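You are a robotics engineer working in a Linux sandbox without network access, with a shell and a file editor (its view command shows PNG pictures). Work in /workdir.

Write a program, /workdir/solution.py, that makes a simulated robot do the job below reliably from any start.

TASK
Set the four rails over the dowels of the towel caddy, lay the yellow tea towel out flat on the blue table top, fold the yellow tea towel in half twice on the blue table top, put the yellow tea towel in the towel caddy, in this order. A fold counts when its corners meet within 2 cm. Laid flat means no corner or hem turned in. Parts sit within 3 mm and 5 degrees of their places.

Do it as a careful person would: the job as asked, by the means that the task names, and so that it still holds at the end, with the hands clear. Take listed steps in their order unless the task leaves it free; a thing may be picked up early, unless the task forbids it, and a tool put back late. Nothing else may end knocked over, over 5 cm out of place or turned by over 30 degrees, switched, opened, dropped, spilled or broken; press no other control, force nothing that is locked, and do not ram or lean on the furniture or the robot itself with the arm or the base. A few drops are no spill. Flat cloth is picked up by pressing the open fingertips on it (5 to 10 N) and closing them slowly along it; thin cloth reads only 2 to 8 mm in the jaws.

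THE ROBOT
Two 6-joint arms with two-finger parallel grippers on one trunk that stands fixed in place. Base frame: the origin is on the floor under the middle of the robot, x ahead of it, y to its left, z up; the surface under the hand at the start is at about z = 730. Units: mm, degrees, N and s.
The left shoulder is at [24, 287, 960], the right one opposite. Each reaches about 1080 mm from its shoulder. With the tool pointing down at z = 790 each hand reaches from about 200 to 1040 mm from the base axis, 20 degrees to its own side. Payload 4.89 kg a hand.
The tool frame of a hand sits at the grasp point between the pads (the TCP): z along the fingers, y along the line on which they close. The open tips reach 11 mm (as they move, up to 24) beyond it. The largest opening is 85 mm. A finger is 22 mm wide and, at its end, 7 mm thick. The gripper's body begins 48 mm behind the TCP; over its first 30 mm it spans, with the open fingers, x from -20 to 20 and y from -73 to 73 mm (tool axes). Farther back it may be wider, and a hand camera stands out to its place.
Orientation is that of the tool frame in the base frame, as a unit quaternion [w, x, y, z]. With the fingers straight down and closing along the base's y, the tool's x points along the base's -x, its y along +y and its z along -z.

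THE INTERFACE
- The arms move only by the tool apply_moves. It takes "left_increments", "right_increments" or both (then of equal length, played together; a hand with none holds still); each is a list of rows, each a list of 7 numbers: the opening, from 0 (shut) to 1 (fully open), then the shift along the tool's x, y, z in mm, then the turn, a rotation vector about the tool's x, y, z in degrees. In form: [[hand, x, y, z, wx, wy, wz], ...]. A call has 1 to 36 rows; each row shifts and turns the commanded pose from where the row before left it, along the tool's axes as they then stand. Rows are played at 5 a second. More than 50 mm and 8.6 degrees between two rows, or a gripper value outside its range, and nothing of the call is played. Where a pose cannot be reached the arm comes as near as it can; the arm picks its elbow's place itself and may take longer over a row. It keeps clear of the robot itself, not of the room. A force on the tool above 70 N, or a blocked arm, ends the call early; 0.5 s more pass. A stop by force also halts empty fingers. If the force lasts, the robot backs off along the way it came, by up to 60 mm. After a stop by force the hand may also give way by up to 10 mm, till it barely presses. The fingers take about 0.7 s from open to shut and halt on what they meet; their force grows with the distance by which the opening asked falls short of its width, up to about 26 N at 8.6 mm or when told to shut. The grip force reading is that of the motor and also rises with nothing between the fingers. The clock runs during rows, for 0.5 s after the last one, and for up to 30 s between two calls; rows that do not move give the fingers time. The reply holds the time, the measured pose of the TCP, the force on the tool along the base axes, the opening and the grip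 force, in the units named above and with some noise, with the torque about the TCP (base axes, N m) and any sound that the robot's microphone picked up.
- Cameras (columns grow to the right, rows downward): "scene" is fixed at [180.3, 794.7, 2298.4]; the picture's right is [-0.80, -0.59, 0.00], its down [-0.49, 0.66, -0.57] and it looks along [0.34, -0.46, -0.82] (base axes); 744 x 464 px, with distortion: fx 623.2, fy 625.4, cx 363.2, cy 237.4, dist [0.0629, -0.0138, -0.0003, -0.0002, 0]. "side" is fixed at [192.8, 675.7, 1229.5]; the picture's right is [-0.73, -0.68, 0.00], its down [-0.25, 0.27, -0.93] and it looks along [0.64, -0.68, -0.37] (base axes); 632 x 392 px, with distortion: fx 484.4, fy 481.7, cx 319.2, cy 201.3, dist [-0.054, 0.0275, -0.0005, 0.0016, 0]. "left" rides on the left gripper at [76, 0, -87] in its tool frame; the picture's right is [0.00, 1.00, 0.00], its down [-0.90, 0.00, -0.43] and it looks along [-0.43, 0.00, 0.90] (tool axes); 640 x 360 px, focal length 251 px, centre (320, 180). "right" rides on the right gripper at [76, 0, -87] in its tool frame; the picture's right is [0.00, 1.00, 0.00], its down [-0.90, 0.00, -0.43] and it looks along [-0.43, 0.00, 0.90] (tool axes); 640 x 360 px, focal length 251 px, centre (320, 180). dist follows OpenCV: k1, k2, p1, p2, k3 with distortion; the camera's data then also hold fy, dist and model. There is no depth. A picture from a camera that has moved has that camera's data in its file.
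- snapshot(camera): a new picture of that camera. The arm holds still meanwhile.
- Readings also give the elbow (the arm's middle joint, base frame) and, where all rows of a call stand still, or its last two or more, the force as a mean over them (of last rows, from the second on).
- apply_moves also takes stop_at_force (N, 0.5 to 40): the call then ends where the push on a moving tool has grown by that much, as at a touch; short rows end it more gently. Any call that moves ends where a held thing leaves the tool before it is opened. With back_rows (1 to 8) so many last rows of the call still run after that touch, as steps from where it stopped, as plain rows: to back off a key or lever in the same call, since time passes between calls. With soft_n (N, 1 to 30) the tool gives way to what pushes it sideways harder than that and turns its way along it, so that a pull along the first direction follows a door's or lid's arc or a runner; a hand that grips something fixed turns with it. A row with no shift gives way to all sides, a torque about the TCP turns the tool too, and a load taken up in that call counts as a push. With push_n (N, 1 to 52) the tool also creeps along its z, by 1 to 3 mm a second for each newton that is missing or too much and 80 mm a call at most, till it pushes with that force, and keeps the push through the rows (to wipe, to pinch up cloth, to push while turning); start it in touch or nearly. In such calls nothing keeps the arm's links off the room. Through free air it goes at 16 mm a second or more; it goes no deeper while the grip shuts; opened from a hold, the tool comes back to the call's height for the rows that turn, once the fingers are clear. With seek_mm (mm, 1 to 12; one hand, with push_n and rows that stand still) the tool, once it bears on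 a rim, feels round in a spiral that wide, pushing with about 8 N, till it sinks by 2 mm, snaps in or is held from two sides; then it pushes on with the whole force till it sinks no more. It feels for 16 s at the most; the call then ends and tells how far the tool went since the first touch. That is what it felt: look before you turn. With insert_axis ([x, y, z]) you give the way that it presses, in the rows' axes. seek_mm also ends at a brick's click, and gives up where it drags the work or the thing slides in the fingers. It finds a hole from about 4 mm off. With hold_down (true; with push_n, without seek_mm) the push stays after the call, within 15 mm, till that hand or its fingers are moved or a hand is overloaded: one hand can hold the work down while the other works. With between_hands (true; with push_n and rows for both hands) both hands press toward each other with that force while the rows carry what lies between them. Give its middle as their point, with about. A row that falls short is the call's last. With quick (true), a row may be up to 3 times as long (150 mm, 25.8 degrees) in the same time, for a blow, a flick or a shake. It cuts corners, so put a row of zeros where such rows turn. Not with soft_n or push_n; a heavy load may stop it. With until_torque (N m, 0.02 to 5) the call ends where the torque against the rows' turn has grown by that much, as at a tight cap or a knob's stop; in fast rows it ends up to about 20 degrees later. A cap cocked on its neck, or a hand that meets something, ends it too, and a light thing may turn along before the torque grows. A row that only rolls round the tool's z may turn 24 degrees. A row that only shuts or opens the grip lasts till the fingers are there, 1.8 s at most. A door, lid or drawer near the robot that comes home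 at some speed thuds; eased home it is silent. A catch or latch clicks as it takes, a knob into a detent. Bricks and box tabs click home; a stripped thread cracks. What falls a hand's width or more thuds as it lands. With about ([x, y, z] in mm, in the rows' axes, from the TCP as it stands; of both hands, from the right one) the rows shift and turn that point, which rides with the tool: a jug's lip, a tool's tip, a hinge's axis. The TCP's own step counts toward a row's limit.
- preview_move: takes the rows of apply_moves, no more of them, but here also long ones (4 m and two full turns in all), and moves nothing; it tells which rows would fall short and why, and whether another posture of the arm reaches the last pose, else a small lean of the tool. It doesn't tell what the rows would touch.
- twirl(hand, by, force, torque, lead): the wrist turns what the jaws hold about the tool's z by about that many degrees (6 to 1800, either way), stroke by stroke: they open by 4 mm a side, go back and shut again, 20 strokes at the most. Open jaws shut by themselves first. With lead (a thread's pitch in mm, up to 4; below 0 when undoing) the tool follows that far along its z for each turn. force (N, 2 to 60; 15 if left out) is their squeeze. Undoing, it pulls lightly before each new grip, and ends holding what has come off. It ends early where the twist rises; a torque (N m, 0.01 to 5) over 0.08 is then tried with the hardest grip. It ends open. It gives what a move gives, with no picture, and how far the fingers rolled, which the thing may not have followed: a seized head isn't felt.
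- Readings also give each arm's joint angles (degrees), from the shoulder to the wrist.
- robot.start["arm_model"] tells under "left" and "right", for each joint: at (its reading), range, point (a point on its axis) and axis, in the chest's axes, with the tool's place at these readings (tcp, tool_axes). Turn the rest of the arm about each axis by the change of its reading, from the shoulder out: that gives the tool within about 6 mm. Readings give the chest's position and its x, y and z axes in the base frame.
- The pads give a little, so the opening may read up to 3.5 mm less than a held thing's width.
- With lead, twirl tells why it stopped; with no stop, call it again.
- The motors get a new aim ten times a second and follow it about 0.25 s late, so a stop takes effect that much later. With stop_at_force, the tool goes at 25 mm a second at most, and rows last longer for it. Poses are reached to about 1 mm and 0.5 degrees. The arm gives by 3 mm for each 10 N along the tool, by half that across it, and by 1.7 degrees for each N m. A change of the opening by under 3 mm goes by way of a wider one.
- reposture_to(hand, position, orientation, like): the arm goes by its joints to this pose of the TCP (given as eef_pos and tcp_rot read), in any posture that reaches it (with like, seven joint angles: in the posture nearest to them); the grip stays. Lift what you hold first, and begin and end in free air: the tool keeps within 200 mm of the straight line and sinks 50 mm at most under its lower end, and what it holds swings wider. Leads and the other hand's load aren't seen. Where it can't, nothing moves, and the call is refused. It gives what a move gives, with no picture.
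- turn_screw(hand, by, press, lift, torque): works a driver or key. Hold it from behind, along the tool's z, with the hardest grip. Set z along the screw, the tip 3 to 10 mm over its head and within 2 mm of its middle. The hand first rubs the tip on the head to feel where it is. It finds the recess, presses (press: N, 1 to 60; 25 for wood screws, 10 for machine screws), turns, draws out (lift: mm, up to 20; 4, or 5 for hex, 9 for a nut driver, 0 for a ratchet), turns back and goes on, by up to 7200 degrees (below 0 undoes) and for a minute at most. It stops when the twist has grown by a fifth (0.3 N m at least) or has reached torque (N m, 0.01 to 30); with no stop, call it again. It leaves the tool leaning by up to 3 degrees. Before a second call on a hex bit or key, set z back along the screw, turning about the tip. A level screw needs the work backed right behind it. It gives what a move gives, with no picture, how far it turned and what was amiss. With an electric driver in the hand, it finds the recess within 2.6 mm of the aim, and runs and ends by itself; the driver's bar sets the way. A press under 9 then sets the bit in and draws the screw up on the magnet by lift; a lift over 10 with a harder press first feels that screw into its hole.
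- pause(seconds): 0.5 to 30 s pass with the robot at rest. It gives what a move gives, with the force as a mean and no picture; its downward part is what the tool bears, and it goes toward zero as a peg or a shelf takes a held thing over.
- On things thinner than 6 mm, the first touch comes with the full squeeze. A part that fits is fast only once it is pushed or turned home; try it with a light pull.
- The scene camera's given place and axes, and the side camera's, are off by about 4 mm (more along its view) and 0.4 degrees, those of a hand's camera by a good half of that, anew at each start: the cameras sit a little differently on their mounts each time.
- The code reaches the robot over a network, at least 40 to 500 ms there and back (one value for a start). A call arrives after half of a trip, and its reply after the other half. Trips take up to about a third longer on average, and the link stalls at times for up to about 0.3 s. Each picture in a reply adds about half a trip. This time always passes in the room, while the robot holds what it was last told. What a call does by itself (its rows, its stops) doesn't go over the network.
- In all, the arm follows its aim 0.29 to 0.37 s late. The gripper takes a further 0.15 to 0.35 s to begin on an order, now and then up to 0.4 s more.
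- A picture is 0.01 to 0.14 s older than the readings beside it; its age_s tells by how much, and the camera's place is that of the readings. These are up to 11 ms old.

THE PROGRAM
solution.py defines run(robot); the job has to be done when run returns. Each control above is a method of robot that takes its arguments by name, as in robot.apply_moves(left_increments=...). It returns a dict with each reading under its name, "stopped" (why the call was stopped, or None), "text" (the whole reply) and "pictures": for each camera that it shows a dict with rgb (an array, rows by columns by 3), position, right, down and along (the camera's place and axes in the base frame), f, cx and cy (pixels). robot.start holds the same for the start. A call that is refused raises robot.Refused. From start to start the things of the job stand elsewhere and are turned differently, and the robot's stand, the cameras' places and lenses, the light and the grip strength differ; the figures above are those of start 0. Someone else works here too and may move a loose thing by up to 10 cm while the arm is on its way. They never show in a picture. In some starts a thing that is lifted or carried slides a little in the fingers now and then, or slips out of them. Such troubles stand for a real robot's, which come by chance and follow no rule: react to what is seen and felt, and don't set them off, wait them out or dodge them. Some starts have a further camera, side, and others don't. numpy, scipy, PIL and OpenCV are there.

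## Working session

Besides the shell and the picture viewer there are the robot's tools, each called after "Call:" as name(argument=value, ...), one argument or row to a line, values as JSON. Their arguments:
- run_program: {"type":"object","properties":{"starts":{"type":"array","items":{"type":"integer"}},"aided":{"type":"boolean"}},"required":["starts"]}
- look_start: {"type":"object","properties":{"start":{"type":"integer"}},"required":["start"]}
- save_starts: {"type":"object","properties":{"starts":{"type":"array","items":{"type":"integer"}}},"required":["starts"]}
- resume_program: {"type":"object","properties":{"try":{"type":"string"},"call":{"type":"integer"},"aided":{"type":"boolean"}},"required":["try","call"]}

Start 0 reads:
time: 0.0
left_eef_pos: [539.6, 151.0, 1041.1]
left_tcp_rot: [0.0, 0.0, 1.0, 0.0]
left_contact_force: [0.0, -0.3, -0.2]
left_torque: [-0.01, 0.01, -0.01]
left_grip_width: 85.5
left_grip_force: 0.2
left_joint angles: [15.2, 7.3, 0.0, 97.2, 104.5, 90.0, 15.2]
left_elbow: [109.9, 400.1, 1383.1]
right_eef_pos: [567.2, -288.6, 1030.9]
right_tcp_rot: [0.0, 0.0, 1.0, 0.0]
right_contact_force: [-0.4, -0.8, 0.5]
right_torque: [0.01, 0.01, 0.04]
right_grip_width: 85.1
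right_grip_force: 0.0
right_joint angles: [-0.3, 4.1, 0.0, 102.3, 106.4, 90.0, -0.3]
right_elbow: [91.5, -415.1, 1383.8]
chest position: [-0.0, -0.1, 960.1]
chest axes: [[1.0, 0.0, 0.0], [0.0, 1.0, 0.0], [0.0, 0.0, 1.0]]
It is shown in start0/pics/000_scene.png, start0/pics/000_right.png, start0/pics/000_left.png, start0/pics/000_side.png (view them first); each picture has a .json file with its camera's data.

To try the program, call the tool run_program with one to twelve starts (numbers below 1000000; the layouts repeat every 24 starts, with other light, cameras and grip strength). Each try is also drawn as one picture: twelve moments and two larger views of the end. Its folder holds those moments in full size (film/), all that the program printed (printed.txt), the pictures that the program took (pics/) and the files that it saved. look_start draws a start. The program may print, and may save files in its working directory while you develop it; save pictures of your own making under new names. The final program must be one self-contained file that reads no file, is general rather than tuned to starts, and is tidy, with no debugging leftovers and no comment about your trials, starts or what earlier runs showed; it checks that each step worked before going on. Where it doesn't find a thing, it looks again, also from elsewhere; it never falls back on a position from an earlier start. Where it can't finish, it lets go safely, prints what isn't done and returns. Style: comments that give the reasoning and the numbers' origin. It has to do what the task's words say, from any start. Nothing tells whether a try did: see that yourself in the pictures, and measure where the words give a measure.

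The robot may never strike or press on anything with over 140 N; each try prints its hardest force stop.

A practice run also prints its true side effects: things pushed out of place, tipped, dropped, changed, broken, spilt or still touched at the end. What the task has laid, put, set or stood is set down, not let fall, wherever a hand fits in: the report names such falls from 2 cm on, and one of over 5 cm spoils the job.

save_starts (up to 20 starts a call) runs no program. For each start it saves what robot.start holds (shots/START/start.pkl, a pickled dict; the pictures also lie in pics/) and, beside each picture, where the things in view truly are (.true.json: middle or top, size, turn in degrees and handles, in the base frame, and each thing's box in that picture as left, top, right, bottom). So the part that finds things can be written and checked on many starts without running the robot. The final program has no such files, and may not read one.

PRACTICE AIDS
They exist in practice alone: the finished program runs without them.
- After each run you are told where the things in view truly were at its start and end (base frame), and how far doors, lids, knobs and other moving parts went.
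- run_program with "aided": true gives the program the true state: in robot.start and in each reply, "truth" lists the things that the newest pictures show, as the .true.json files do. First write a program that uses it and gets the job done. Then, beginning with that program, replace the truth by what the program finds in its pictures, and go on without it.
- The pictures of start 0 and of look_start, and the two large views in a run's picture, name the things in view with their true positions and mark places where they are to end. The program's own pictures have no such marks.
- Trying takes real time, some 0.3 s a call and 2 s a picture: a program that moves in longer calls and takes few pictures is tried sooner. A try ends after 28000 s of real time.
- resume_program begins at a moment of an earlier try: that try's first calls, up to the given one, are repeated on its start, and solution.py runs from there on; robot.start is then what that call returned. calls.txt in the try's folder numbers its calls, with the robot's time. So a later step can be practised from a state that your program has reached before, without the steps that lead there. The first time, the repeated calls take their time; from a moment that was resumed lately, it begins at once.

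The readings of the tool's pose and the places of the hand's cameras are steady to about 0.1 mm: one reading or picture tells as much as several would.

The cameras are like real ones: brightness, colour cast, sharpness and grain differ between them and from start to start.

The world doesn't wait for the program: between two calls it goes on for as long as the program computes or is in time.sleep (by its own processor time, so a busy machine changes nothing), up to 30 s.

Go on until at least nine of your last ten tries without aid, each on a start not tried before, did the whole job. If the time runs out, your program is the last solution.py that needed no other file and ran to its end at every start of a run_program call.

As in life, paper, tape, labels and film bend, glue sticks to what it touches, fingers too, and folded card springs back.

```bash
cd /workdir; ls -laR . | head -50; cat start0/pics/*.json | head -200; nproc; free -g; python3 -V; pip list 2>/dev/null
```

```text
.:
total 16
drwxr-xr-x  4 agent agent 4096 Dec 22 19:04 .
drwxr-xr-x 22 root  root  4096 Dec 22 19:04 ..
drwxr-xr-x  2 agent agent 4096 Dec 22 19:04 pics
drwxr-xr-x  3 agent agent 4096 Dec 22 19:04 start0

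./pics:
total 8
drwxr-xr-x 2 agent agent 4096 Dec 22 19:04 .
drwxr-xr-x 4 agent agent 4096 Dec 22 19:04 ..

./start0:
total 12
drwxr-xr-x 3 agent agent 4096 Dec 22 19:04 .
drwxr-xr-x 4 agent agent 4096 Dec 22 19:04 ..
drwxr-xr-x 2 agent agent 4096 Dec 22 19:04 pics

./start0/pics:
total 1288
drwxr-xr-x 2 agent agent   4096 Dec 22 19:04 .
drwxr-xr-x 3 agent agent   4096 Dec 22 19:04 ..
-rw-r--r-- 1 agent agent    192 Jan  1  1970 000_left.json
-rw-r--r-- 1 agent agent 254417 Jan  1  1970 000_left.png
-rw-r--r-- 1 agent agent    192 Jan  1  1970 000_right.json
-rw-r--r-- 1 agent agent 293589 Jan  1  1970 000_right.png
-rw-r--r-- 1 agent agent    277 Jan  1  1970 000_scene.json
-rw-r--r-- 1 agent agent 433067 Jan  1  1970 000_scene.png
-rw-r--r-- 1 agent agent    274 Jan  1  1970 000_side.json
-rw-r--r-- 1 agent agent 304643 Jan  1  1970 000_side.png
{"position": [464.5, 151.1, 1128.0], "right": [-0.0012, 1.0, 0.0005], "down": [0.9022, 0.001, 0.4312], "along": [0.4312, 0.0009, -0.9023], "f": 250.8, "cx": 320.0, "cy": 180.0, "age_s": 0.022}{"position": [492.1, -288.1, 1118.3], "right": [-0.0006, 1.0, 0.0003], "down": [0.9024, 0.0004, 0.431], "along": [0.431, 0.0005, -0.9024], "f": 250.8, "cx": 320.0, "cy": 180.0, "age_s": 0.033}{"position": [180.3, 794.7, 2298.4], "right": [-0.8046, -0.5938, 0.0], "down": [-0.4867, 0.6595, -0.5728], "along": [0.3401, -0.4609, -0.8197], "f": 623.2, "cx": 363.2, "cy": 237.4, "fy": 625.4, "dist": [0.0629, -0.0138, -0.0003, -0.0002, 0], "model": "radial", "age_s": 0.068}{"position": [192.8, 675.7, 1229.5], "right": [-0.7296, -0.6839, 0.0], "down": [-0.252, 0.2688, -0.9296], "along": [0.6358, -0.6782, -0.3685], "f": 484.4, "cx": 319.2, "cy": 201.3, "fy": 481.7, "dist": [-0.054, 0.0275, -0.0005, 0.0016, 0], "model": "radial", "age_s": 0.098}2
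               total        used        free      shared  buff/cache   available
Mem:               3           0           3           0           0           3
Swap:              0           0           0
Python 3.13.15
```

View /workdir/start0/pics/000_scene.png

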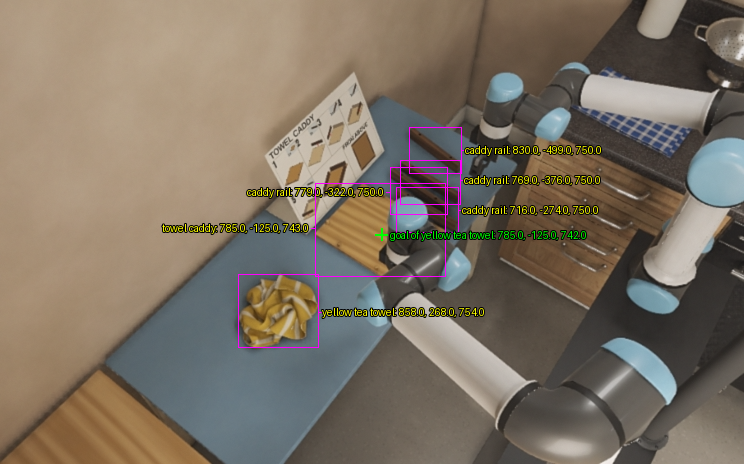

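View /workdir/start0/pics/000_side.png

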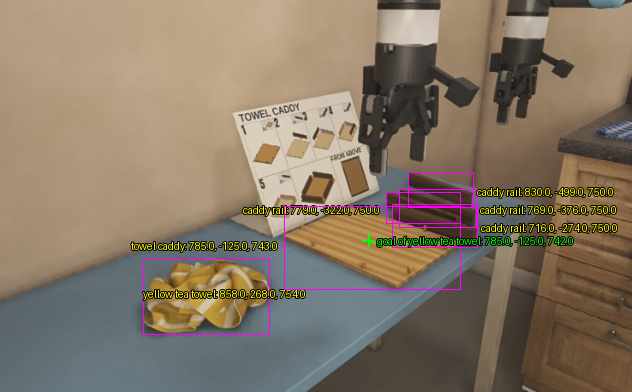

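View /workdir/start0/pics/000_left.png

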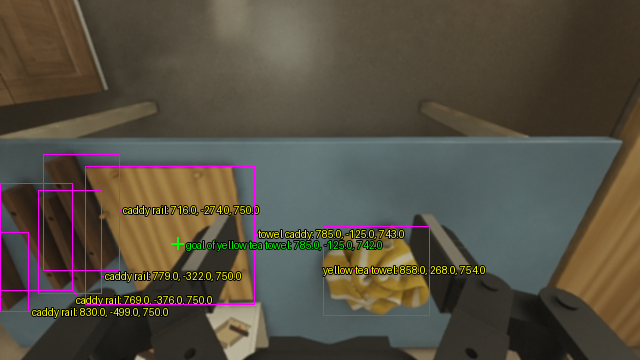

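View /workdir/start0/pics/000_right.png

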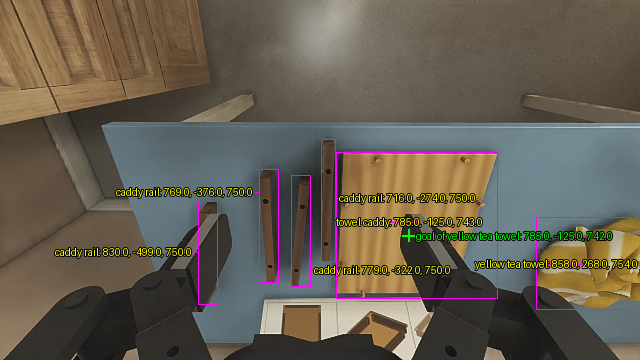

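Call:
save_starts(
  starts=[0,1,2,3,4,5,6,7,8,9,10,11],
)

```text
shots/0: start.pkl, pics/000_scene.true.json, pics/000_right.true.json, pics/000_left.true.json, pics/000_side.true.json
shots/1: start.pkl, pics/000_scene.true.json, pics/000_right.true.json, pics/000_left.true.json, pics/000_side.true.json
shots/2: start.pkl, pics/000_scene.true.json, pics/000_right.true.json, pics/000_left.true.json, pics/000_side.true.json
shots/3: start.pkl, pics/000_scene.true.json, pics/000_right.true.json, pics/000_left.true.json, pics/000_side.true.json
shots/4: start.pkl, pics/000_scene.true.json, pics/000_right.true.json, pics/000_left.true.json, pics/000_side.true.json
shots/5: start.pkl, pics/000_scene.true.json, pics/000_right.true.json, pics/000_left.true.json, pics/000_side.true.json
shots/6: start.pkl, pics/000_scene.true.json, pics/000_right.true.json, pics/000_left.true.json, pics/000_side.true.json
shots/7: start.pkl, pics/000_scene.true.json, pics/000_right.true.json, pics/000_left.true.json, pics/000_side.true.json
shots/8: start.pkl, pics/000_scene.true.json, pics/000_right.true.json, pics/000_left.true.json, pics/000_side.true.json
shots/9: start.pkl, pics/000_scene.true.json, pics/000_right.true.json, pics/000_left.true.json, pics/000_side.true.json
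shots/10: start.pkl, pics/000_scene.true.json, pics/000_right.true.json, pics/000_left.true.json, pics/000_side.true.json
shots/11: start.pkl, pics/000_scene.true.json, pics/000_right.true.json, pics/000_left.true.json, pics/000_side.true.json
```

```bash
cd /workdir; cat shots/0/pics/000_scene.true.json; echo; python3 -c "
import pickle,numpy as np
s=pickle.load(open('shots/0/start.pkl','rb'))
for k,v in s.items():
    if k=='pictures':
        for c,p in v.items(): print(c,{a:(b if a!='rgb' else b.shape) for a,b in p.items()})
    else: print(k,repr(v))
import cv2,scipy;print(cv2.__version__,scipy.__version__,np.__version__)
"; ls shots/*/pics; python3 -c "import matplotlib" ; python3 -c "import skimage"; python3 -c "import torch"; which gcc g++ cc
```

```text
{"time_s": 0.0, "things": [{"name": "caddy rail", "centre": [716.0, -274.0, 750.0], "size": [220.0, 16.0, 40.0], "yaw": -1.0, "tilt": 0, "foot_top_z": [730.0, 770.0], "box": [396, 187, 458, 232]}, {"name": "caddy rail", "centre": [779.0, -322.0, 750.0], "size": [220.0, 16.0, 40.0], "yaw": -6.0, "tilt": 0, "foot_top_z": [730.0, 770.0], "box": [390, 167, 447, 214]}, {"name": "caddy rail", "centre": [769.0, -376.0, 750.0], "size": [220.0, 16.0, 40.0], "yaw": -2.0, "tilt": 0, "foot_top_z": [730.0, 770.0], "box": [400, 160, 460, 204]}, {"name": "caddy rail", "centre": [830.0, -499.0, 750.0], "size": [220.0, 16.0, 40.0], "yaw": -11.0, "tilt": 0, "foot_top_z": [730.0, 770.0], "box": [409, 127, 461, 173]}, {"name": "yellow tea towel", "centre": [858.0, 268.0, 754.0], "corners": [[846.0, 154.0, 737.0], [965.0, 277.0, 731.0], [854.0, 392.0, 746.0], [746.0, 282.0, 743.0]], "top_z": 797.0, "own_corners": [[905.0, 352.0, 733.0], [953.0, 243.0, 733.0], [889.0, 237.0, 793.0], [831.0, 342.0, 754.0]], "lies_open": 0.21, "box":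 [238, 274, 318, 347]}, {"name": "blue table top", "top": [860.0, 10.0, 730.0], "size": [1260.0, 530.0], "yaw": -90.0}, {"name": "towel caddy", "top": [785.0, -125.0, 742.0], "size": [216.0, 284.0], "yaw": -90.0}, {"name": "towel caddy", "centre": [785.0, -125.0, 743.0], "size": [248.0, 316.0, 26.0], "yaw": -90.0, "tilt": 0, "foot_top_z": [730.0, 756.0], "box": [315, 183, 445, 276]}]}
stopped None
text 'time: 0.0\nleft_eef_pos: [539.6, 151.0, 1041.1]\nleft_tcp_rot: [0.0, 0.0, 1.0, 0.0]\nleft_contact_force: [0.0, -0.3, -0.2]\nleft_torque: [-0.01, 0.01, -0.01]\nleft_grip_width: 85.5\nleft_grip_force: 0.2\nleft_joint angles: [15.2, 7.3, 0.0, 97.2, 104.5, 90.0, 15.2]\nleft_elbow: [109.9, 400.1, 1383.1]\nright_eef_pos: [567.2, -288.6, 1030.9]\nright_tcp_rot: [0.0, 0.0, 1.0, 0.0]\nright_contact_force: [-0.4, -0.8, 0.5]\nright_torque: [0.01, 0.01, 0.04]\nright_grip_width: 85.1\nright_grip_force: 0.0\nright_joint angles: [-0.3, 4.1, 0.0, 102.3, 106.4, 90.0, -0.3]\nright_elbow: [91.5, -415.1, 1383.8]\nchest position: [-0.0, -0.1, 960.1]\nchest axes: [[1.0, 0.0, 0.0], [0.0, 1.0, 0.0], [0.0, 0.0, 1.0]]'
time 0.0
left_eef_pos [539.6, 151.0, 1041.1]
left_tcp_rot [0.0, 0.0, 1.0, 0.0]
left_contact_force [0.0, -0.3, -0.2]
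left_torque [-0.01, 0.01, -0.01]
left_grip_width 85.5
left_grip_force 0.2
left_joint angles [15.2, 7.3, 0.0, 97.2, 104.5, 90.0, 15.2]
left_elbow [109.9, 400.1, 1383.1]
right_eef_pos [567.2, -288.6, 1030.9]
right_tcp_rot [0.0, 0.0, 1.0, 0.0]
right_contact_force [-0.4, -0.8, 0.5]
right_torque [0.01, 0.01, 0.04]
right_grip_width 85.1
right_grip_force 0.0
right_joint angles [-0.3, 4.1, 0.0, 102.3, 106.4, 90.0, -0.3]
right_elbow [91.5, -415.1, 1383.8]
chest position [-0.0, -0.1, 960.1]
chest axes [[1.0, 0.0, 0.0], [0.0, 1.0, 0.0], [0.0, 0.0, 1.0]]
scene {'position': array([ 180.3,  794.7, 2298.4]), 'right': array([-0.8046, -0.5938,  0.    ]), 'down': array([-0.4867,  0.6595, -0.5728]), 'along': array([ 0.3401, -0.4609, -0.8197]), 'f': 623.2, 'cx': 363.2, 'cy': 237.4, 'fy': 625.4, 'dist': array([ 0.0629, -0.0138, -0.0003, -0.0002,  0.    ]), 'model': 'radial', 'age_s': 0.068, 'rgb': (464, 744, 3)}
right {'position': array([ 492.1, -288.1, 1118.3]), 'right': array([-6.e-04,  1.e+00,  3.e-04]), 'down': array([9.024e-01, 4.000e-04, 4.310e-01]), 'along': array([ 4.310e-01,  5.000e-04, -9.024e-01]), 'f': 250.8, 'cx': 320.0, 'cy': 180.0, 'age_s': 0.033, 'rgb': (360, 640, 3)}
left {'position': array([ 464.5,  151.1, 1128. ]), 'right': array([-1.2e-03,  1.0e+00,  5.0e-04]), 'down': array([0.9022, 0.001 , 0.4312]), 'along': array([ 4.312e-01,  9.000e-04, -9.023e-01]), 'f': 250.8, 'cx': 320.0, 'cy': 180.0, 'age_s': 0.022, 'rgb': (360, 640, 3)}
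side {'position': array([ 192.8,  675.7, 1229.5]), 'right': array([-0.7296, -0.6839,  0.    ]), 'down': array([-0.252 ,  0.2688, -0.9296]), 'along': array([ 0.6358, -0.6782, -0.3685]), 'f': 484.4, 'cx': 319.2, 'cy': 201.3, 'fy': 481.7, 'dist': array([-0.054 ,  0.0275, -0.0005,  0.0016,  0.    ]), 'model': 'radial', 'age_s': 0.098, 'rgb': (392, 632, 3)}
arm_model {'left': {'at': [15.17, 7.3, 0.0, 97.23, 104.55, 89.98, 15.19], 'range': [[-170.0, 170.0], [-95.0, 112.0], [0.0, 0.0], [2.0, 164.0], [-66.0, 273.0], [-170.0, 170.0], [-175.0, 175.0]], 'point': [[60.0, 420.0, 0.0], [23.9, 286.8, 0.0], [23.9, 286.8, 0.0], [110.3, 399.1, 421.6], [476.5, 299.8, 323.2], [443.3, 177.2, 323.2], [539.8, 151.0, 223.2]], 'axis': [[0.0, 0.0, -1.0], [0.2617, 0.9651, 0.0], [0.0, 0.0, 0.0], [0.2617, 0.9651, 0.0], [-0.2617, -0.9651, 0.0], [0.9651, -0.2617, 0.0003], [-0.0002, 0.0003, 1.0]], 'slides': [False, False, False, False, False, False, False], 'tcp': [539.8, 151.0, 81.2], 'tool_axes': [[-1.0, -0.0002, -0.0002], [-0.0002, 1.0, -0.0003], [0.0002, -0.0003, -1.0]]}, 'right': {'at': [-0.3, 4.15, 0.0, 102.28, 106.43, 90.0, -0.3], 'range': [[-170.0, 170.0], [-95.0, 112.0], [0.0, 0.0], [2.0, 164.0], [-66.0, 273.0], [-170.0, 170.0], [-175.0, 175.0]], 'point': [[60.0, -420.0, 0.0], [60.7, -282.0, 0.0], [60.7, -282.0, 0.0], [90.8, -413.2, 423.9], [466.8, -415.1, 313.0], [467.4, -288.1, 313.0], [567.4, -288.6, 213.0]], 'axis': [[0.0, 0.0, 1.0], [0.0052, 1.0, 0.0], [0.0, 0.0, 0.0], [0.0052, 1.0, 0.0], [-0.0052, -1.0, 0.0], [-1.0, 0.0052, 0.0], [0.0, 0.0, -1.0]], 'slides': [False, False, False, False, False, False, False], 'tcp': [567.4, -288.6, 71.0], 'tool_axes': [[-1.0, 0.0, 0.0], [0.0, 1.0, 0.0], [0.0, 0.0, -1.0]]}}
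4.12.0 1.16.1 2.3.5
shots/0/pics:
000_left.json
000_left.png
000_left.true.json
000_right.json
000_right.png
000_right.true.json
000_scene.json
000_scene.png
000_scene.true.json
000_side.json
000_side.png
000_side.true.json

shots/1/pics:
000_left.json
000_left.png
000_left.true.json
000_right.json
000_right.png
000_right.true.json
000_scene.json
000_scene.png
000_scene.true.json
000_side.json
000_side.png
000_side.true.json

shots/10/pics:
000_left.json
000_left.png
000_left.true.json
000_right.json
000_right.png
000_right.true.json
000_scene.json
000_scene.png
000_scene.true.json
000_side.json
000_side.png
000_side.true.json

shots/11/pics:
000_left.json
000_left.png
000_left.true.json
000_right.json
000_right.png
000_right.true.json
000_scene.json
000_scene.png
000_scene.true.json
000_side.json
000_side.png
000_side.true.json

shots/2/pics:
000_left.json
000_left.png
000_left.true.json
000_right.json
000_right.png
000_right.true.json
000_scene.json
000_scene.png
000_scene.true.json
000_side.json
000_side.png
000_side.true.json

shots/3/pics:
000_left.json
000_left.png
000_left.true.json
000_right.json
000_right.png
000_right.true.json
000_scene.json
000_scene.png
000_scene.true.json
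000_side.json
000_side.png
000_side.true.json

shots/4/pics:
000_left.json
000_left.png
000_left.true.json
000_right.json
000_right.png
000_right.true.json
000_scene.json
000_scene.png
000_scene.true.json
000_side.json
000_side.png
000_side.true.json

shots/5/pics:
000_left.json
000_left.png
000_left.true.json
000_right.json
000_right.png
000_right.true.json
000_scene.json
000_scene.png
000_scene.true.json
000_side.json
000_side.png
000_side.true.json

shots/6/pics:
000_left.json
000_left.png
000_left.true.json
000_right.json
000_right.png
000_right.true.json
000_scene.json
000_scene.png
000_scene.true.json
000_side.json
000_side.png
000_side.true.json

shots/7/pics:
000_left.json
000_left.png
000_left.true.json
000_right.json
000_right.png
000_right.true.json
000_scene.json
000_scene.png
000_scene.true.json
000_side.json
000_side.png
000_side.true.json

shots/8/pics:
000_left.json
000_left.png
000_left.true.json
000_right.json
000_right.png
000_right.true.json
000_scene.json
000_scene.png
000_scene.true.json
000_side.json
000_side.png
000_side.true.json

shots/9/pics:
000_left.json
000_left.png
000_left.true.json
000_right.json
000_right.png
000_right.true.json
000_scene.json
000_scene.png
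000_scene.true.json
000_side.json
000_side.png
000_side.true.jsonTraceback (most recent call last):
  File "<string>", line 1, in <module>
    import matplotlib
ModuleNotFoundError: No module named 'matplotlib'
Traceback (most recent call last):
  File "<string>", line 1, in <module>
    import skimage
ModuleNotFoundError: No module named 'skimage'
Traceback (most recent call last):
  File "<string>", line 1, in <module>
    import torch
ModuleNotFoundError: No module named 'torch'
which: no gcc in (/usr/local/sbin:/usr/local/bin:/usr/sbin:/usr/bin:/sbin:/bin)
which: no g++ in (/usr/local/sbin:/usr/local/bin:/usr/sbin:/usr/bin:/sbin:/bin)
which: no cc in (/usr/local/sbin:/usr/local/bin:/usr/sbin:/usr/bin:/sbin:/bin)
```

Call:
save_starts(
  starts=[12,13,14,15,16,17,18,19,20,21,22,23],
)

```text
shots/12: start.pkl, pics/000_scene.true.json, pics/000_right.true.json, pics/000_left.true.json, pics/000_side.true.json
shots/13: start.pkl, pics/000_scene.true.json, pics/000_right.true.json, pics/000_left.true.json, pics/000_side.true.json
shots/14: start.pkl, pics/000_scene.true.json, pics/000_right.true.json, pics/000_left.true.json, pics/000_side.true.json
shots/15: start.pkl, pics/000_scene.true.json, pics/000_right.true.json, pics/000_left.true.json, pics/000_side.true.json
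shots/16: start.pkl, pics/000_scene.true.json, pics/000_right.true.json, pics/000_left.true.json, pics/000_side.true.json
shots/17: start.pkl, pics/000_scene.true.json, pics/000_right.true.json, pics/000_left.true.json, pics/000_side.true.json
shots/18: start.pkl, pics/000_scene.true.json, pics/000_right.true.json, pics/000_left.true.json, pics/000_side.true.json
shots/19: start.pkl, pics/000_scene.true.json, pics/000_right.true.json, pics/000_left.true.json, pics/000_side.true.json
shots/20: start.pkl, pics/000_scene.true.json, pics/000_right.true.json, pics/000_left.true.json, pics/000_side.true.json
shots/21: start.pkl, pics/000_scene.true.json, pics/000_right.true.json, pics/000_left.true.json, pics/000_side.true.json
shots/22: start.pkl, pics/000_scene.true.json, pics/000_right.true.json, pics/000_left.true.json, pics/000_side.true.json
shots/23: start.pkl, pics/000_scene.true.json, pics/000_right.true.json, pics/000_left.true.json, pics/000_side.true.json
```

```bash
cd /workdir; cat > /tmp/a.py <<'E'
import json,glob,pickle,numpy as np,cv2
for s in range(24):
    th=[]
    for f in glob.glob(f'shots/{s}/pics/*.true.json'):
        for t in json.load(open(f))['things']:
            t.pop('box',None)
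            if t not in th: th.append(t)
    S=pickle.load(open(f'shots/{s}/start.pkl','rb'))
    print('==',s,list(S['pictures']),S['left_eef_pos'],S['right_eef_pos'],S['chest position'], S['pictures']['scene']['position'],S['pictures']['scene']['rgb'].shape,S['pictures']['left']['f'],S['pictures']['left']['rgb'].shape)
    print('   rails',[(t['centre'][:2],t['size'],t['yaw']) for t in th if t['name']=='caddy rail'])
    for t in th:
        if t['name']=='yellow tea towel': print('   towel',t['centre'],t['top_z'],t['lies_open'])
        elif t['name']!='caddy rail': print('  ',t['name'],t.get('top',t.get('centre')),t['size'],t['yaw'])
ims=[cv2.resize(cv2.imread(f'shots/{s}/pics/000_scene.png'),(620,387)) for s in range(24)]
for k in range(2):
    cv2.imwrite(f'/tmp/sc{k}.jpg',np.vstack([np.hstack(ims[k*12+r*3:k*12+r*3+3]) for r in range(4)]))
E
python3 /tmp/a.py
```

```text
== 0 ['scene', 'right', 'left', 'side'] [539.6, 151.0, 1041.1] [567.2, -288.6, 1030.9] [-0.0, -0.1, 960.1] [ 180.3  794.7 2298.4] (464, 744, 3) 250.8 (360, 640, 3)
   rails [([716.0, -274.0], [220.0, 16.0, 40.0], -1.0), ([779.0, -322.0], [220.0, 16.0, 40.0], -6.0), ([769.0, -376.0], [220.0, 16.0, 40.0], -2.0), ([830.0, -499.0], [220.0, 16.0, 40.0], -11.0)]
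   towel [858.0, 268.0, 754.0] 797.0 0.21
   blue table top [860.0, 10.0, 730.0] [1260.0, 530.0] -90.0
   towel caddy [785.0, -125.0, 742.0] [216.0, 284.0] -90.0
   towel caddy [785.0, -125.0, 743.0] [248.0, 316.0, 26.0] -90.0
== 1 ['scene', 'right', 'left', 'side'] [656.1, 282.1, 981.1] [544.0, -134.8, 1083.8] [0.1, -0.2, 960.0] [ 428.5  526.2 1687.9] (464, 744, 3) 250.8 (360, 640, 3)
   rails [([797.0, -193.0], [220.0, 16.0, 40.0], 0.0), ([757.0, -230.0], [220.0, 16.0, 40.0], -2.0), ([775.0, -413.0], [220.0, 16.0, 40.0], -39.0), ([794.0, -295.0], [220.0, 16.0, 40.0], -1.0)]
   towel [823.0, 409.0, 753.0] 807.0 0.23
   blue table top [860.0, 110.0, 730.0] [1260.0, 530.0] -90.0
   towel caddy [785.0, -25.0, 742.0] [216.0, 284.0] -90.0
   towel caddy [785.0, -25.0, 743.0] [248.0, 316.0, 26.0] -90.0
== 2 ['scene', 'right', 'left', 'side'] [514.4, 222.6, 1034.3] [676.5, -260.4, 1017.0] [0.2, 0.1, 959.9] [ 344.4  437.8 1714. ] (464, 744, 3) 250.8 (360, 640, 3)
   rails [([828.0, -200.0], [220.0, 16.0, 40.0], -1.0), ([716.0, -438.0], [220.0, 16.0, 40.0], 167.0), ([762.0, -257.0], [220.0, 16.0, 40.0], -10.0), ([782.0, -336.0], [220.0, 16.0, 40.0], 168.0)]
   towel [746.0, 408.0, 753.0] 803.0 0.22
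   blue table top [860.0, 110.0, 730.0] [1260.0, 530.0] -90.0
   towel caddy [785.0, -25.0, 742.0] [216.0, 284.0] -90.0
   towel caddy [785.0, -25.0, 743.0] [248.0, 316.0, 26.0] -90.0
== 3 ['scene', 'right', 'left', 'side'] [584.9, 335.5, 1056.4] [586.3, -243.3, 1040.1] [-0.0, 0.3, 959.9] [ 756.2  885.2 1385.3] (464, 744, 3) 250.8 (360, 640, 3)
   rails [([764.0, -191.0], [220.0, 16.0, 40.0], 4.0), ([722.0, -240.0], [220.0, 16.0, 40.0], 4.0), ([755.0, -308.0], [220.0, 16.0, 40.0], 2.0), ([826.0, -392.0], [220.0, 16.0, 40.0], 24.0)]
   towel [740.0, 403.0, 752.0] 803.0 0.21
   blue table top [860.0, 110.0, 730.0] [1260.0, 530.0] -90.0
   towel caddy [785.0, -25.0, 742.0] [216.0, 284.0] -90.0
   towel caddy [785.0, -25.0, 743.0] [248.0, 316.0, 26.0] -90.0
== 4 ['scene', 'right', 'left', 'side'] [719.7, 335.9, 987.0] [542.3, -286.9, 1013.5] [-0.1, -0.0, 960.2] [ 622.9 -830.4 1385.6] (464, 744, 3) 250.8 (360, 640, 3)
   rails [([730.0, -300.0], [220.0, 16.0, 40.0], -1.0), ([717.0, -342.0], [220.0, 16.0, 40.0], -2.0), ([775.0, -382.0], [220.0, 16.0, 40.0], 0.0), ([799.0, -450.0], [220.0, 16.0, 40.0], 9.0)]
   towel [811.0, 307.0, 754.0] 803.0 0.22
   blue table top [860.0, 10.0, 730.0] [1260.0, 530.0] -90.0
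   towel caddy [785.0, -125.0, 742.0] [216.0, 284.0] -90.0
   towel caddy [785.0, -125.0, 743.0] [248.0, 316.0, 26.0] -90.0
== 5 ['scene', 'right', 'left', 'side'] [499.2, 255.4, 1074.8] [540.1, -149.7, 1063.5] [0.2, -0.1, 960.0] [ 483.3  736.  1550.5] (464, 744, 3) 250.8 (360, 640, 3)
   rails [([771.0, -194.0], [220.0, 16.0, 40.0], -3.0), ([822.0, -276.0], [220.0, 16.0, 40.0], -8.0), ([709.0, -325.0], [220.0, 16.0, 40.0], -179.0), ([843.0, -412.0], [220.0, 16.0, 40.0], 25.0)]
   towel [841.0, 341.0, 753.0] 803.0 0.22
   blue table top [860.0, 110.0, 730.0] [1260.0, 530.0] -90.0
   towel caddy [785.0, -25.0, 742.0] [216.0, 284.0] -90.0
   towel caddy [785.0, -25.0, 743.0] [248.0, 316.0, 26.0] -90.0
== 6 ['scene', 'right', 'left', 'side'] [704.9, 254.7, 990.3] [599.0, -378.4, 1071.7] [0.0, -0.2, 960.0] [ 116.6  810.8 2264.9] (464, 744, 3) 250.8 (360, 640, 3)
   rails [([724.0, -284.0], [220.0, 16.0, 40.0], 1.0), ([775.0, -337.0], [220.0, 16.0, 40.0], -6.0), ([831.0, -519.0], [220.0, 16.0, 40.0], -16.0), ([728.0, -422.0], [220.0, 16.0, 40.0], -179.0)]
   towel [826.0, 244.0, 753.0] 802.0 0.22
   blue table top [860.0, 10.0, 730.0] [1260.0, 530.0] -90.0
   towel caddy [785.0, -125.0, 742.0] [216.0, 284.0] -90.0
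== 7 ['scene', 'right', 'left', 'side'] [534.2, 169.6, 1062.6] [518.8, -338.0, 999.8] [0.0, -0.1, 960.1] [ 378.2 -543.  1708.5] (464, 744, 3) 250.8 (360, 640, 3)
   rails [([750.0, -297.0], [220.0, 16.0, 40.0], 0.0), ([737.0, -444.0], [220.0, 16.0, 40.0], -11.0), ([799.0, -368.0], [220.0, 16.0, 40.0], -1.0), ([776.0, -545.0], [220.0, 16.0, 40.0], 159.0)]
   towel [736.0, 253.0, 754.0] 818.0 0.21
   blue table top [860.0, 10.0, 730.0] [1260.0, 530.0] -90.0
   towel caddy [785.0, -125.0, 742.0] [216.0, 284.0] -90.0
   towel caddy [785.0, -125.0, 743.0] [248.0, 316.0, 26.0] -90.0
== 8 ['scene', 'right', 'left', 'side'] [501.4, 250.6, 1085.0] [666.8, -301.8, 1049.5] [-0.1, 0.0, 960.2] [ 464.5  750.1 1519.9] (464, 744, 3) 250.8 (360, 640, 3)
   rails [([827.0, -186.0], [220.0, 16.0, 40.0], 1.0), ([795.0, -247.0], [220.0, 16.0, 40.0], -4.0), ([730.0, -318.0], [220.0, 16.0, 40.0], 1.0), ([789.0, -458.0], [220.0, 16.0, 40.0], -15.0)]
   towel [732.0, 377.0, 753.0] 805.0 0.21
   blue table top [860.0, 110.0, 730.0] [1260.0, 530.0] -90.0
   towel caddy [785.0, -25.0, 742.0] [216.0, 284.0] -90.0
   towel caddy [785.0, -25.0, 743.0] [248.0, 316.0, 26.0] -90.0
== 9 ['scene', 'right', 'left', 'side'] [692.6, 178.3, 981.8] [507.7, -237.9, 1036.0] [-0.1, 0.1, 960.1] [ 392.9 -749.1 1557.8] (464, 744, 3) 250.8 (360, 640, 3)
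   rails [([724.0, -273.0], [220.0, 16.0, 40.0], 0.0), ([777.0, -321.0], [220.0, 16.0, 40.0], -1.0), ([722.0, -541.0], [220.0, 16.0, 40.0], 4.0), ([719.0, -453.0], [220.0, 16.0, 40.0], -3.0)]
   towel [803.0, 351.0, 754.0] 807.0 0.21
   blue table top [860.0, 10.0, 730.0] [1260.0, 530.0] -90.0
   towel caddy [785.0, -125.0, 742.0] [216.0, 284.0] -90.0
   towel caddy [785.0, -125.0, 743.0] [248.0, 316.0, 26.0] -90.0
== 10 ['scene', 'right', 'left', 'side'] [658.5, 325.0, 1005.7] [533.1, -173.1, 1061.2] [-0.0, -0.1, 960.0] [ 439.5 -586.7 1639.7] (464, 744, 3) 250.8 (360, 640, 3)
   rails [([774.0, -433.0], [220.0, 16.0, 40.0], -36.0), ([796.0, -192.0], [220.0, 16.0, 40.0], 180.0), ([806.0, -250.0], [220.0, 16.0, 40.0], 6.0), ([872.0, -322.0], [220.0, 16.0, 40.0], 3.0)]
   towel [848.0, 404.0, 754.0] 807.0 0.22
   blue table top [860.0, 110.0, 730.0] [1260.0, 530.0] -90.0
   towel caddy [785.0, -25.0, 742.0] [216.0, 284.0] -90.0
   towel caddy [785.0, -25.0, 743.0] [248.0, 316.0, 26.0] -90.0
== 11 ['scene', 'right', 'left', 'side'] [637.2, 170.1, 1072.9] [360.6, -678.4, 1024.8] [0.1, -0.1, 960.1] [  315.  -1022.2  1433. ] (464, 744, 3) 250.8 (360, 640, 3)
   rails [([723.0, -421.0], [220.0, 16.0, 40.0], -7.0), ([873.0, -634.0], [220.0, 16.0, 40.0], 171.0), ([803.0, -486.0], [220.0, 16.0, 40.0], -1.0), ([881.0, -564.0], [220.0, 16.0, 40.0], 8.0)]
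   towel [815.0, 99.0, 753.0] 809.0 0.25
   blue table top [860.0, -90.0, 730.0] [1260.0, 530.0] -90.0
   towel caddy [785.0, -225.0, 742.0] [216.0, 284.0] -90.0Traceback (most recent call last):
  File "/tmp/a.py", line 13, in <module>
    elif t['name']!='caddy rail': print('  ',t['name'],t.get('top',t.get('centre')),t['size'],t['yaw'])
                                                                                    ~^^^^^^^^
KeyError: 'size'
```

View /tmp/sc0.jpg

```text
The path /tmp/sc0.jpg does not exist. Please provide a valid path.
```

```bash
cd /workdir; sed -i "s/t\['size'\],t\['yaw'\])$/t.get('size'),t.get('yaw'))/" /tmp/a.py; python3 /tmp/a.py | tail -n +70
```

```text
   towel caddy [785.0, -225.0, 742.0] [216.0, 284.0] -90.0
   tea towel [350.0, -968.0, 915.0] None None
== 12 ['scene', 'right', 'left', 'side'] [668.3, 260.3, 988.6] [555.7, -231.7, 1063.8] [-0.0, -0.2, 959.9] [ 997.4 -646.3 1595.3] (464, 744, 3) 250.8 (360, 640, 3)
   rails [([815.0, -192.0], [220.0, 16.0, 40.0], 4.0), ([794.0, -253.0], [220.0, 16.0, 40.0], -1.0), ([731.0, -440.0], [220.0, 16.0, 40.0], -174.0), ([762.0, -330.0], [220.0, 16.0, 40.0], -160.0)]
   towel [755.0, 417.0, 755.0] 807.0 0.22
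   blue table top [860.0, 110.0, 730.0] [1260.0, 530.0] -90.0
   towel caddy [785.0, -25.0, 742.0] [216.0, 284.0] -90.0
   towel caddy [785.0, -25.0, 743.0] [248.0, 316.0, 26.0] -90.0
== 13 ['scene', 'right', 'left', 'side'] [661.1, 207.9, 1045.3] [365.6, -642.2, 993.4] [0.0, -0.2, 959.8] [  170.8 -1197.8  1682.4] (464, 744, 3) 250.8 (360, 640, 3)
   rails [([796.0, -277.0], [220.0, 16.0, 40.0], -2.0), ([745.0, -375.0], [220.0, 16.0, 40.0], -3.0), ([810.0, -539.0], [220.0, 16.0, 40.0], 179.0), ([727.0, -496.0], [220.0, 16.0, 40.0], 5.0)]
   towel [863.0, 241.0, 753.0] 799.0 0.24
   blue table top [860.0, 10.0, 730.0] [1260.0, 530.0] -90.0
   towel caddy [785.0, -125.0, 742.0] [216.0, 284.0] -90.0
   tea towel [350.0, -868.0, 915.0] None None
   top left unit drawer [270.0, -956.0, 776.0] None None
== 14 ['scene', 'right', 'left', 'side'] [657.2, 297.5, 1057.1] [667.0, -344.0, 997.4] [0.1, -0.2, 960.1] [ 933.4  622.  1665.2] (464, 744, 3) 250.8 (360, 640, 3)
   rails [([783.0, -230.0], [220.0, 16.0, 40.0], -3.0), ([821.0, -294.0], [220.0, 16.0, 40.0], 0.0), ([733.0, -340.0], [220.0, 16.0, 40.0], 2.0), ([899.0, -432.0], [220.0, 16.0, 40.0], 0.0)]
   towel [842.0, 313.0, 755.0] 813.0 0.22
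   blue table top [860.0, 60.0, 730.0] [1260.0, 530.0] -90.0
   towel caddy [785.0, -75.0, 742.0] [216.0, 284.0] -90.0
   towel caddy [785.0, -75.0, 743.0] [248.0, 316.0, 26.0] -90.0
== 15 ['scene', 'right', 'left', 'side'] [618.7, 191.7, 986.9] [371.2, -676.3, 989.4] [-0.0, -0.0, 960.0] [ 256.2 -779.4 1650. ] (464, 744, 3) 250.8 (360, 640, 3)
   rails [([765.0, -386.0], [220.0, 16.0, 40.0], -178.0), ([839.0, -451.0], [220.0, 16.0, 40.0], -1.0), ([811.0, -638.0], [220.0, 16.0, 40.0], -145.0), ([820.0, -512.0], [220.0, 16.0, 40.0], -11.0)]
   towel [818.0, 129.0, 754.0] 804.0 0.21
   blue table top [860.0, -90.0, 730.0] [1260.0, 530.0] -90.0
   towel caddy [785.0, -225.0, 742.0] [216.0, 284.0] -90.0
   tea towel [350.0, -968.0, 915.0] None None
   top left unit drawer [270.0, -1056.0, 776.0] None None
== 16 ['scene', 'right', 'left', 'side'] [523.8, 199.6, 1035.0] [597.1, -353.7, 1027.5] [-0.0, 0.1, 959.9] [ 557.1 -834.3 1500.2] (464, 744, 3) 250.8 (360, 640, 3)
   rails [([760.0, -446.0], [220.0, 16.0, 40.0], 1.0), ([807.0, -274.0], [220.0, 16.0, 40.0], 0.0), ([767.0, -338.0], [220.0, 16.0, 40.0], 10.0), ([736.0, -530.0], [220.0, 16.0, 40.0], 14.0)]
   towel [783.0, 260.0, 752.0] 803.0 0.23
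   blue table top [860.0, 10.0, 730.0] [1260.0, 530.0] -90.0
   towel caddy [785.0, -125.0, 742.0] [216.0, 284.0] -90.0
   towel caddy [785.0, -125.0, 743.0] [248.0, 316.0, 26.0] -90.0
== 17 ['scene', 'right', 'left', 'side'] [652.5, 193.3, 1055.8] [684.3, -347.0, 1014.3] [0.2, -0.1, 959.8] [1000.1 -772.1 1493.7] (464, 744, 3) 250.8 (360, 640, 3)
   rails [([738.0, -478.0], [220.0, 16.0, 40.0], 12.0), ([777.0, -329.0], [220.0, 16.0, 40.0], 9.0), ([819.0, -382.0], [220.0, 16.0, 40.0], 0.0), ([857.0, -416.0], [220.0, 16.0, 40.0], -179.0)]
   towel [829.0, 280.0, 752.0] 807.0 0.22
   blue table top [860.0, 10.0, 730.0] [1260.0, 530.0] -90.0
   towel caddy [785.0, -125.0, 742.0] [216.0, 284.0] -90.0
   towel caddy [785.0, -125.0, 743.0] [248.0, 316.0, 26.0] -90.0
   caddy leaflet [1046.0, -167.0, 870.0] [420.0, 165.0, 279.0] -90.0
== 18 ['scene', 'right', 'left', 'side'] [515.6, 219.9, 1038.7] [400.9, -596.9, 983.4] [-0.1, 0.1, 959.7] [  345.8 -1100.   1821.8] (464, 744, 3) 250.8 (360, 640, 3)
   rails [([763.0, -190.0], [220.0, 16.0, 40.0], 6.0), ([807.0, -246.0], [220.0, 16.0, 40.0], -6.0), ([823.0, -428.0], [220.0, 16.0, 40.0], -171.0), ([738.0, -327.0], [220.0, 16.0, 40.0], 18.0)]
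   towel [785.0, 436.0, 754.0] 812.0 0.22
   blue table top [860.0, 110.0, 730.0] [1260.0, 530.0] -90.0
   towel caddy [785.0, -25.0, 742.0] [216.0, 284.0] -90.0
   tea towel [350.0, -768.0, 915.0] None None
== 19 ['scene', 'right', 'left', 'side'] [599.7, 254.9, 980.2] [635.9, -179.1, 1028.3] [0.0, 0.0, 960.1] [ 386.8 -687.4 2004.7] (464, 744, 3) 250.8 (360, 640, 3)
   rails [([785.0, -220.0], [220.0, 16.0, 40.0], 4.0), ([753.0, -463.0], [220.0, 16.0, 40.0], -17.0), ([834.0, -307.0], [220.0, 16.0, 40.0], 8.0), ([868.0, -385.0], [220.0, 16.0, 40.0], -178.0)]
   towel [844.0, 374.0, 753.0] 805.0 0.22
   blue table top [860.0, 110.0, 730.0] [1260.0, 530.0] -90.0
   towel caddy [785.0, -25.0, 742.0] [216.0, 284.0] -90.0
   towel caddy [785.0, -25.0, 743.0] [248.0, 316.0, 26.0] -90.0
== 20 ['scene', 'right', 'left', 'side'] [556.7, 63.5, 1036.4] [575.3, -459.0, 1023.3] [-0.1, 0.1, 959.9] [ 501.4 -710.8 1680.6] (464, 744, 3) 250.8 (360, 640, 3)
   rails [([811.0, -634.0], [220.0, 16.0, 40.0], 10.0), ([720.0, -422.0], [220.0, 16.0, 40.0], -6.0), ([771.0, -491.0], [220.0, 16.0, 40.0], -2.0), ([816.0, -557.0], [220.0, 16.0, 40.0], -3.0)]
   towel [832.0, 120.0, 754.0] 812.0 0.22
   blue table top [860.0, -90.0, 730.0] [1260.0, 530.0] -90.0
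   towel caddy [785.0, -225.0, 742.0] [216.0, 284.0] -90.0
   towel caddy [785.0, -225.0, 743.0] [248.0, 316.0, 26.0] -90.0
== 21 ['scene', 'right', 'left', 'side'] [680.1, 245.1, 1037.8] [680.3, -268.3, 992.7] [-0.1, -0.0, 959.9] [ 179.9 -841.3 1878.2] (464, 744, 3) 250.8 (360, 640, 3)
   rails [([749.0, -291.0], [220.0, 16.0, 40.0], -2.0), ([805.0, -337.0], [220.0, 16.0, 40.0], 3.0), ([723.0, -548.0], [220.0, 16.0, 40.0], 158.0), ([911.0, -449.0], [220.0, 16.0, 40.0], 178.0)]
   towel [827.0, 257.0, 750.0] 803.0 0.22
   blue table top [860.0, 10.0, 730.0] [1260.0, 530.0] -90.0
   towel caddy [785.0, -125.0, 742.0] [216.0, 284.0] -90.0
   towel caddy [785.0, -125.0, 743.0] [248.0, 316.0, 26.0] -90.0
   caddy leaflet [1048.0, -192.0, 870.0] [420.0, 165.0, 279.0] -91.0
== 22 ['scene', 'right', 'left', 'side'] [575.7, 347.3, 1055.1] [543.6, -136.5, 1023.0] [0.0, 0.1, 960.1] [ 838.4 -773.  1569.4] (464, 744, 3) 250.8 (360, 640, 3)
   rails [([790.0, -187.0], [220.0, 16.0, 40.0], -5.0), ([792.0, -239.0], [220.0, 16.0, 40.0], -2.0), ([789.0, -278.0], [220.0, 16.0, 40.0], 0.0), ([668.0, -415.0], [220.0, 16.0, 40.0], -113.0)]
   towel [732.0, 344.0, 755.0] 815.0 0.21
   blue table top [860.0, 110.0, 730.0] [1260.0, 530.0] -90.0
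   towel caddy [785.0, -25.0, 742.0] [216.0, 284.0] -90.0
   towel caddy [785.0, -25.0, 743.0] [248.0, 316.0, 26.0] -90.0
== 23 ['scene', 'right', 'left', 'side'] [680.3, 301.7, 995.9] [520.0, -209.1, 1063.3] [-0.0, -0.0, 960.0] [  308.5 -1012.6  1803.2] (464, 744, 3) 250.8 (360, 640, 3)
   rails [([702.0, -289.0], [220.0, 16.0, 40.0], 5.0), ([834.0, -378.0], [220.0, 16.0, 40.0], -4.0), ([813.0, -427.0], [220.0, 16.0, 40.0], 0.0), ([712.0, -542.0], [220.0, 16.0, 40.0], 27.0)]
   towel [846.0, 284.0, 754.0] 805.0 0.21
   blue table top [860.0, 10.0, 730.0] [1260.0, 530.0] -90.0
   towel caddy [785.0, -125.0, 742.0] [216.0, 284.0] -90.0
   towel caddy [785.0, -125.0, 743.0] [248.0, 316.0, 26.0] -90.0
```

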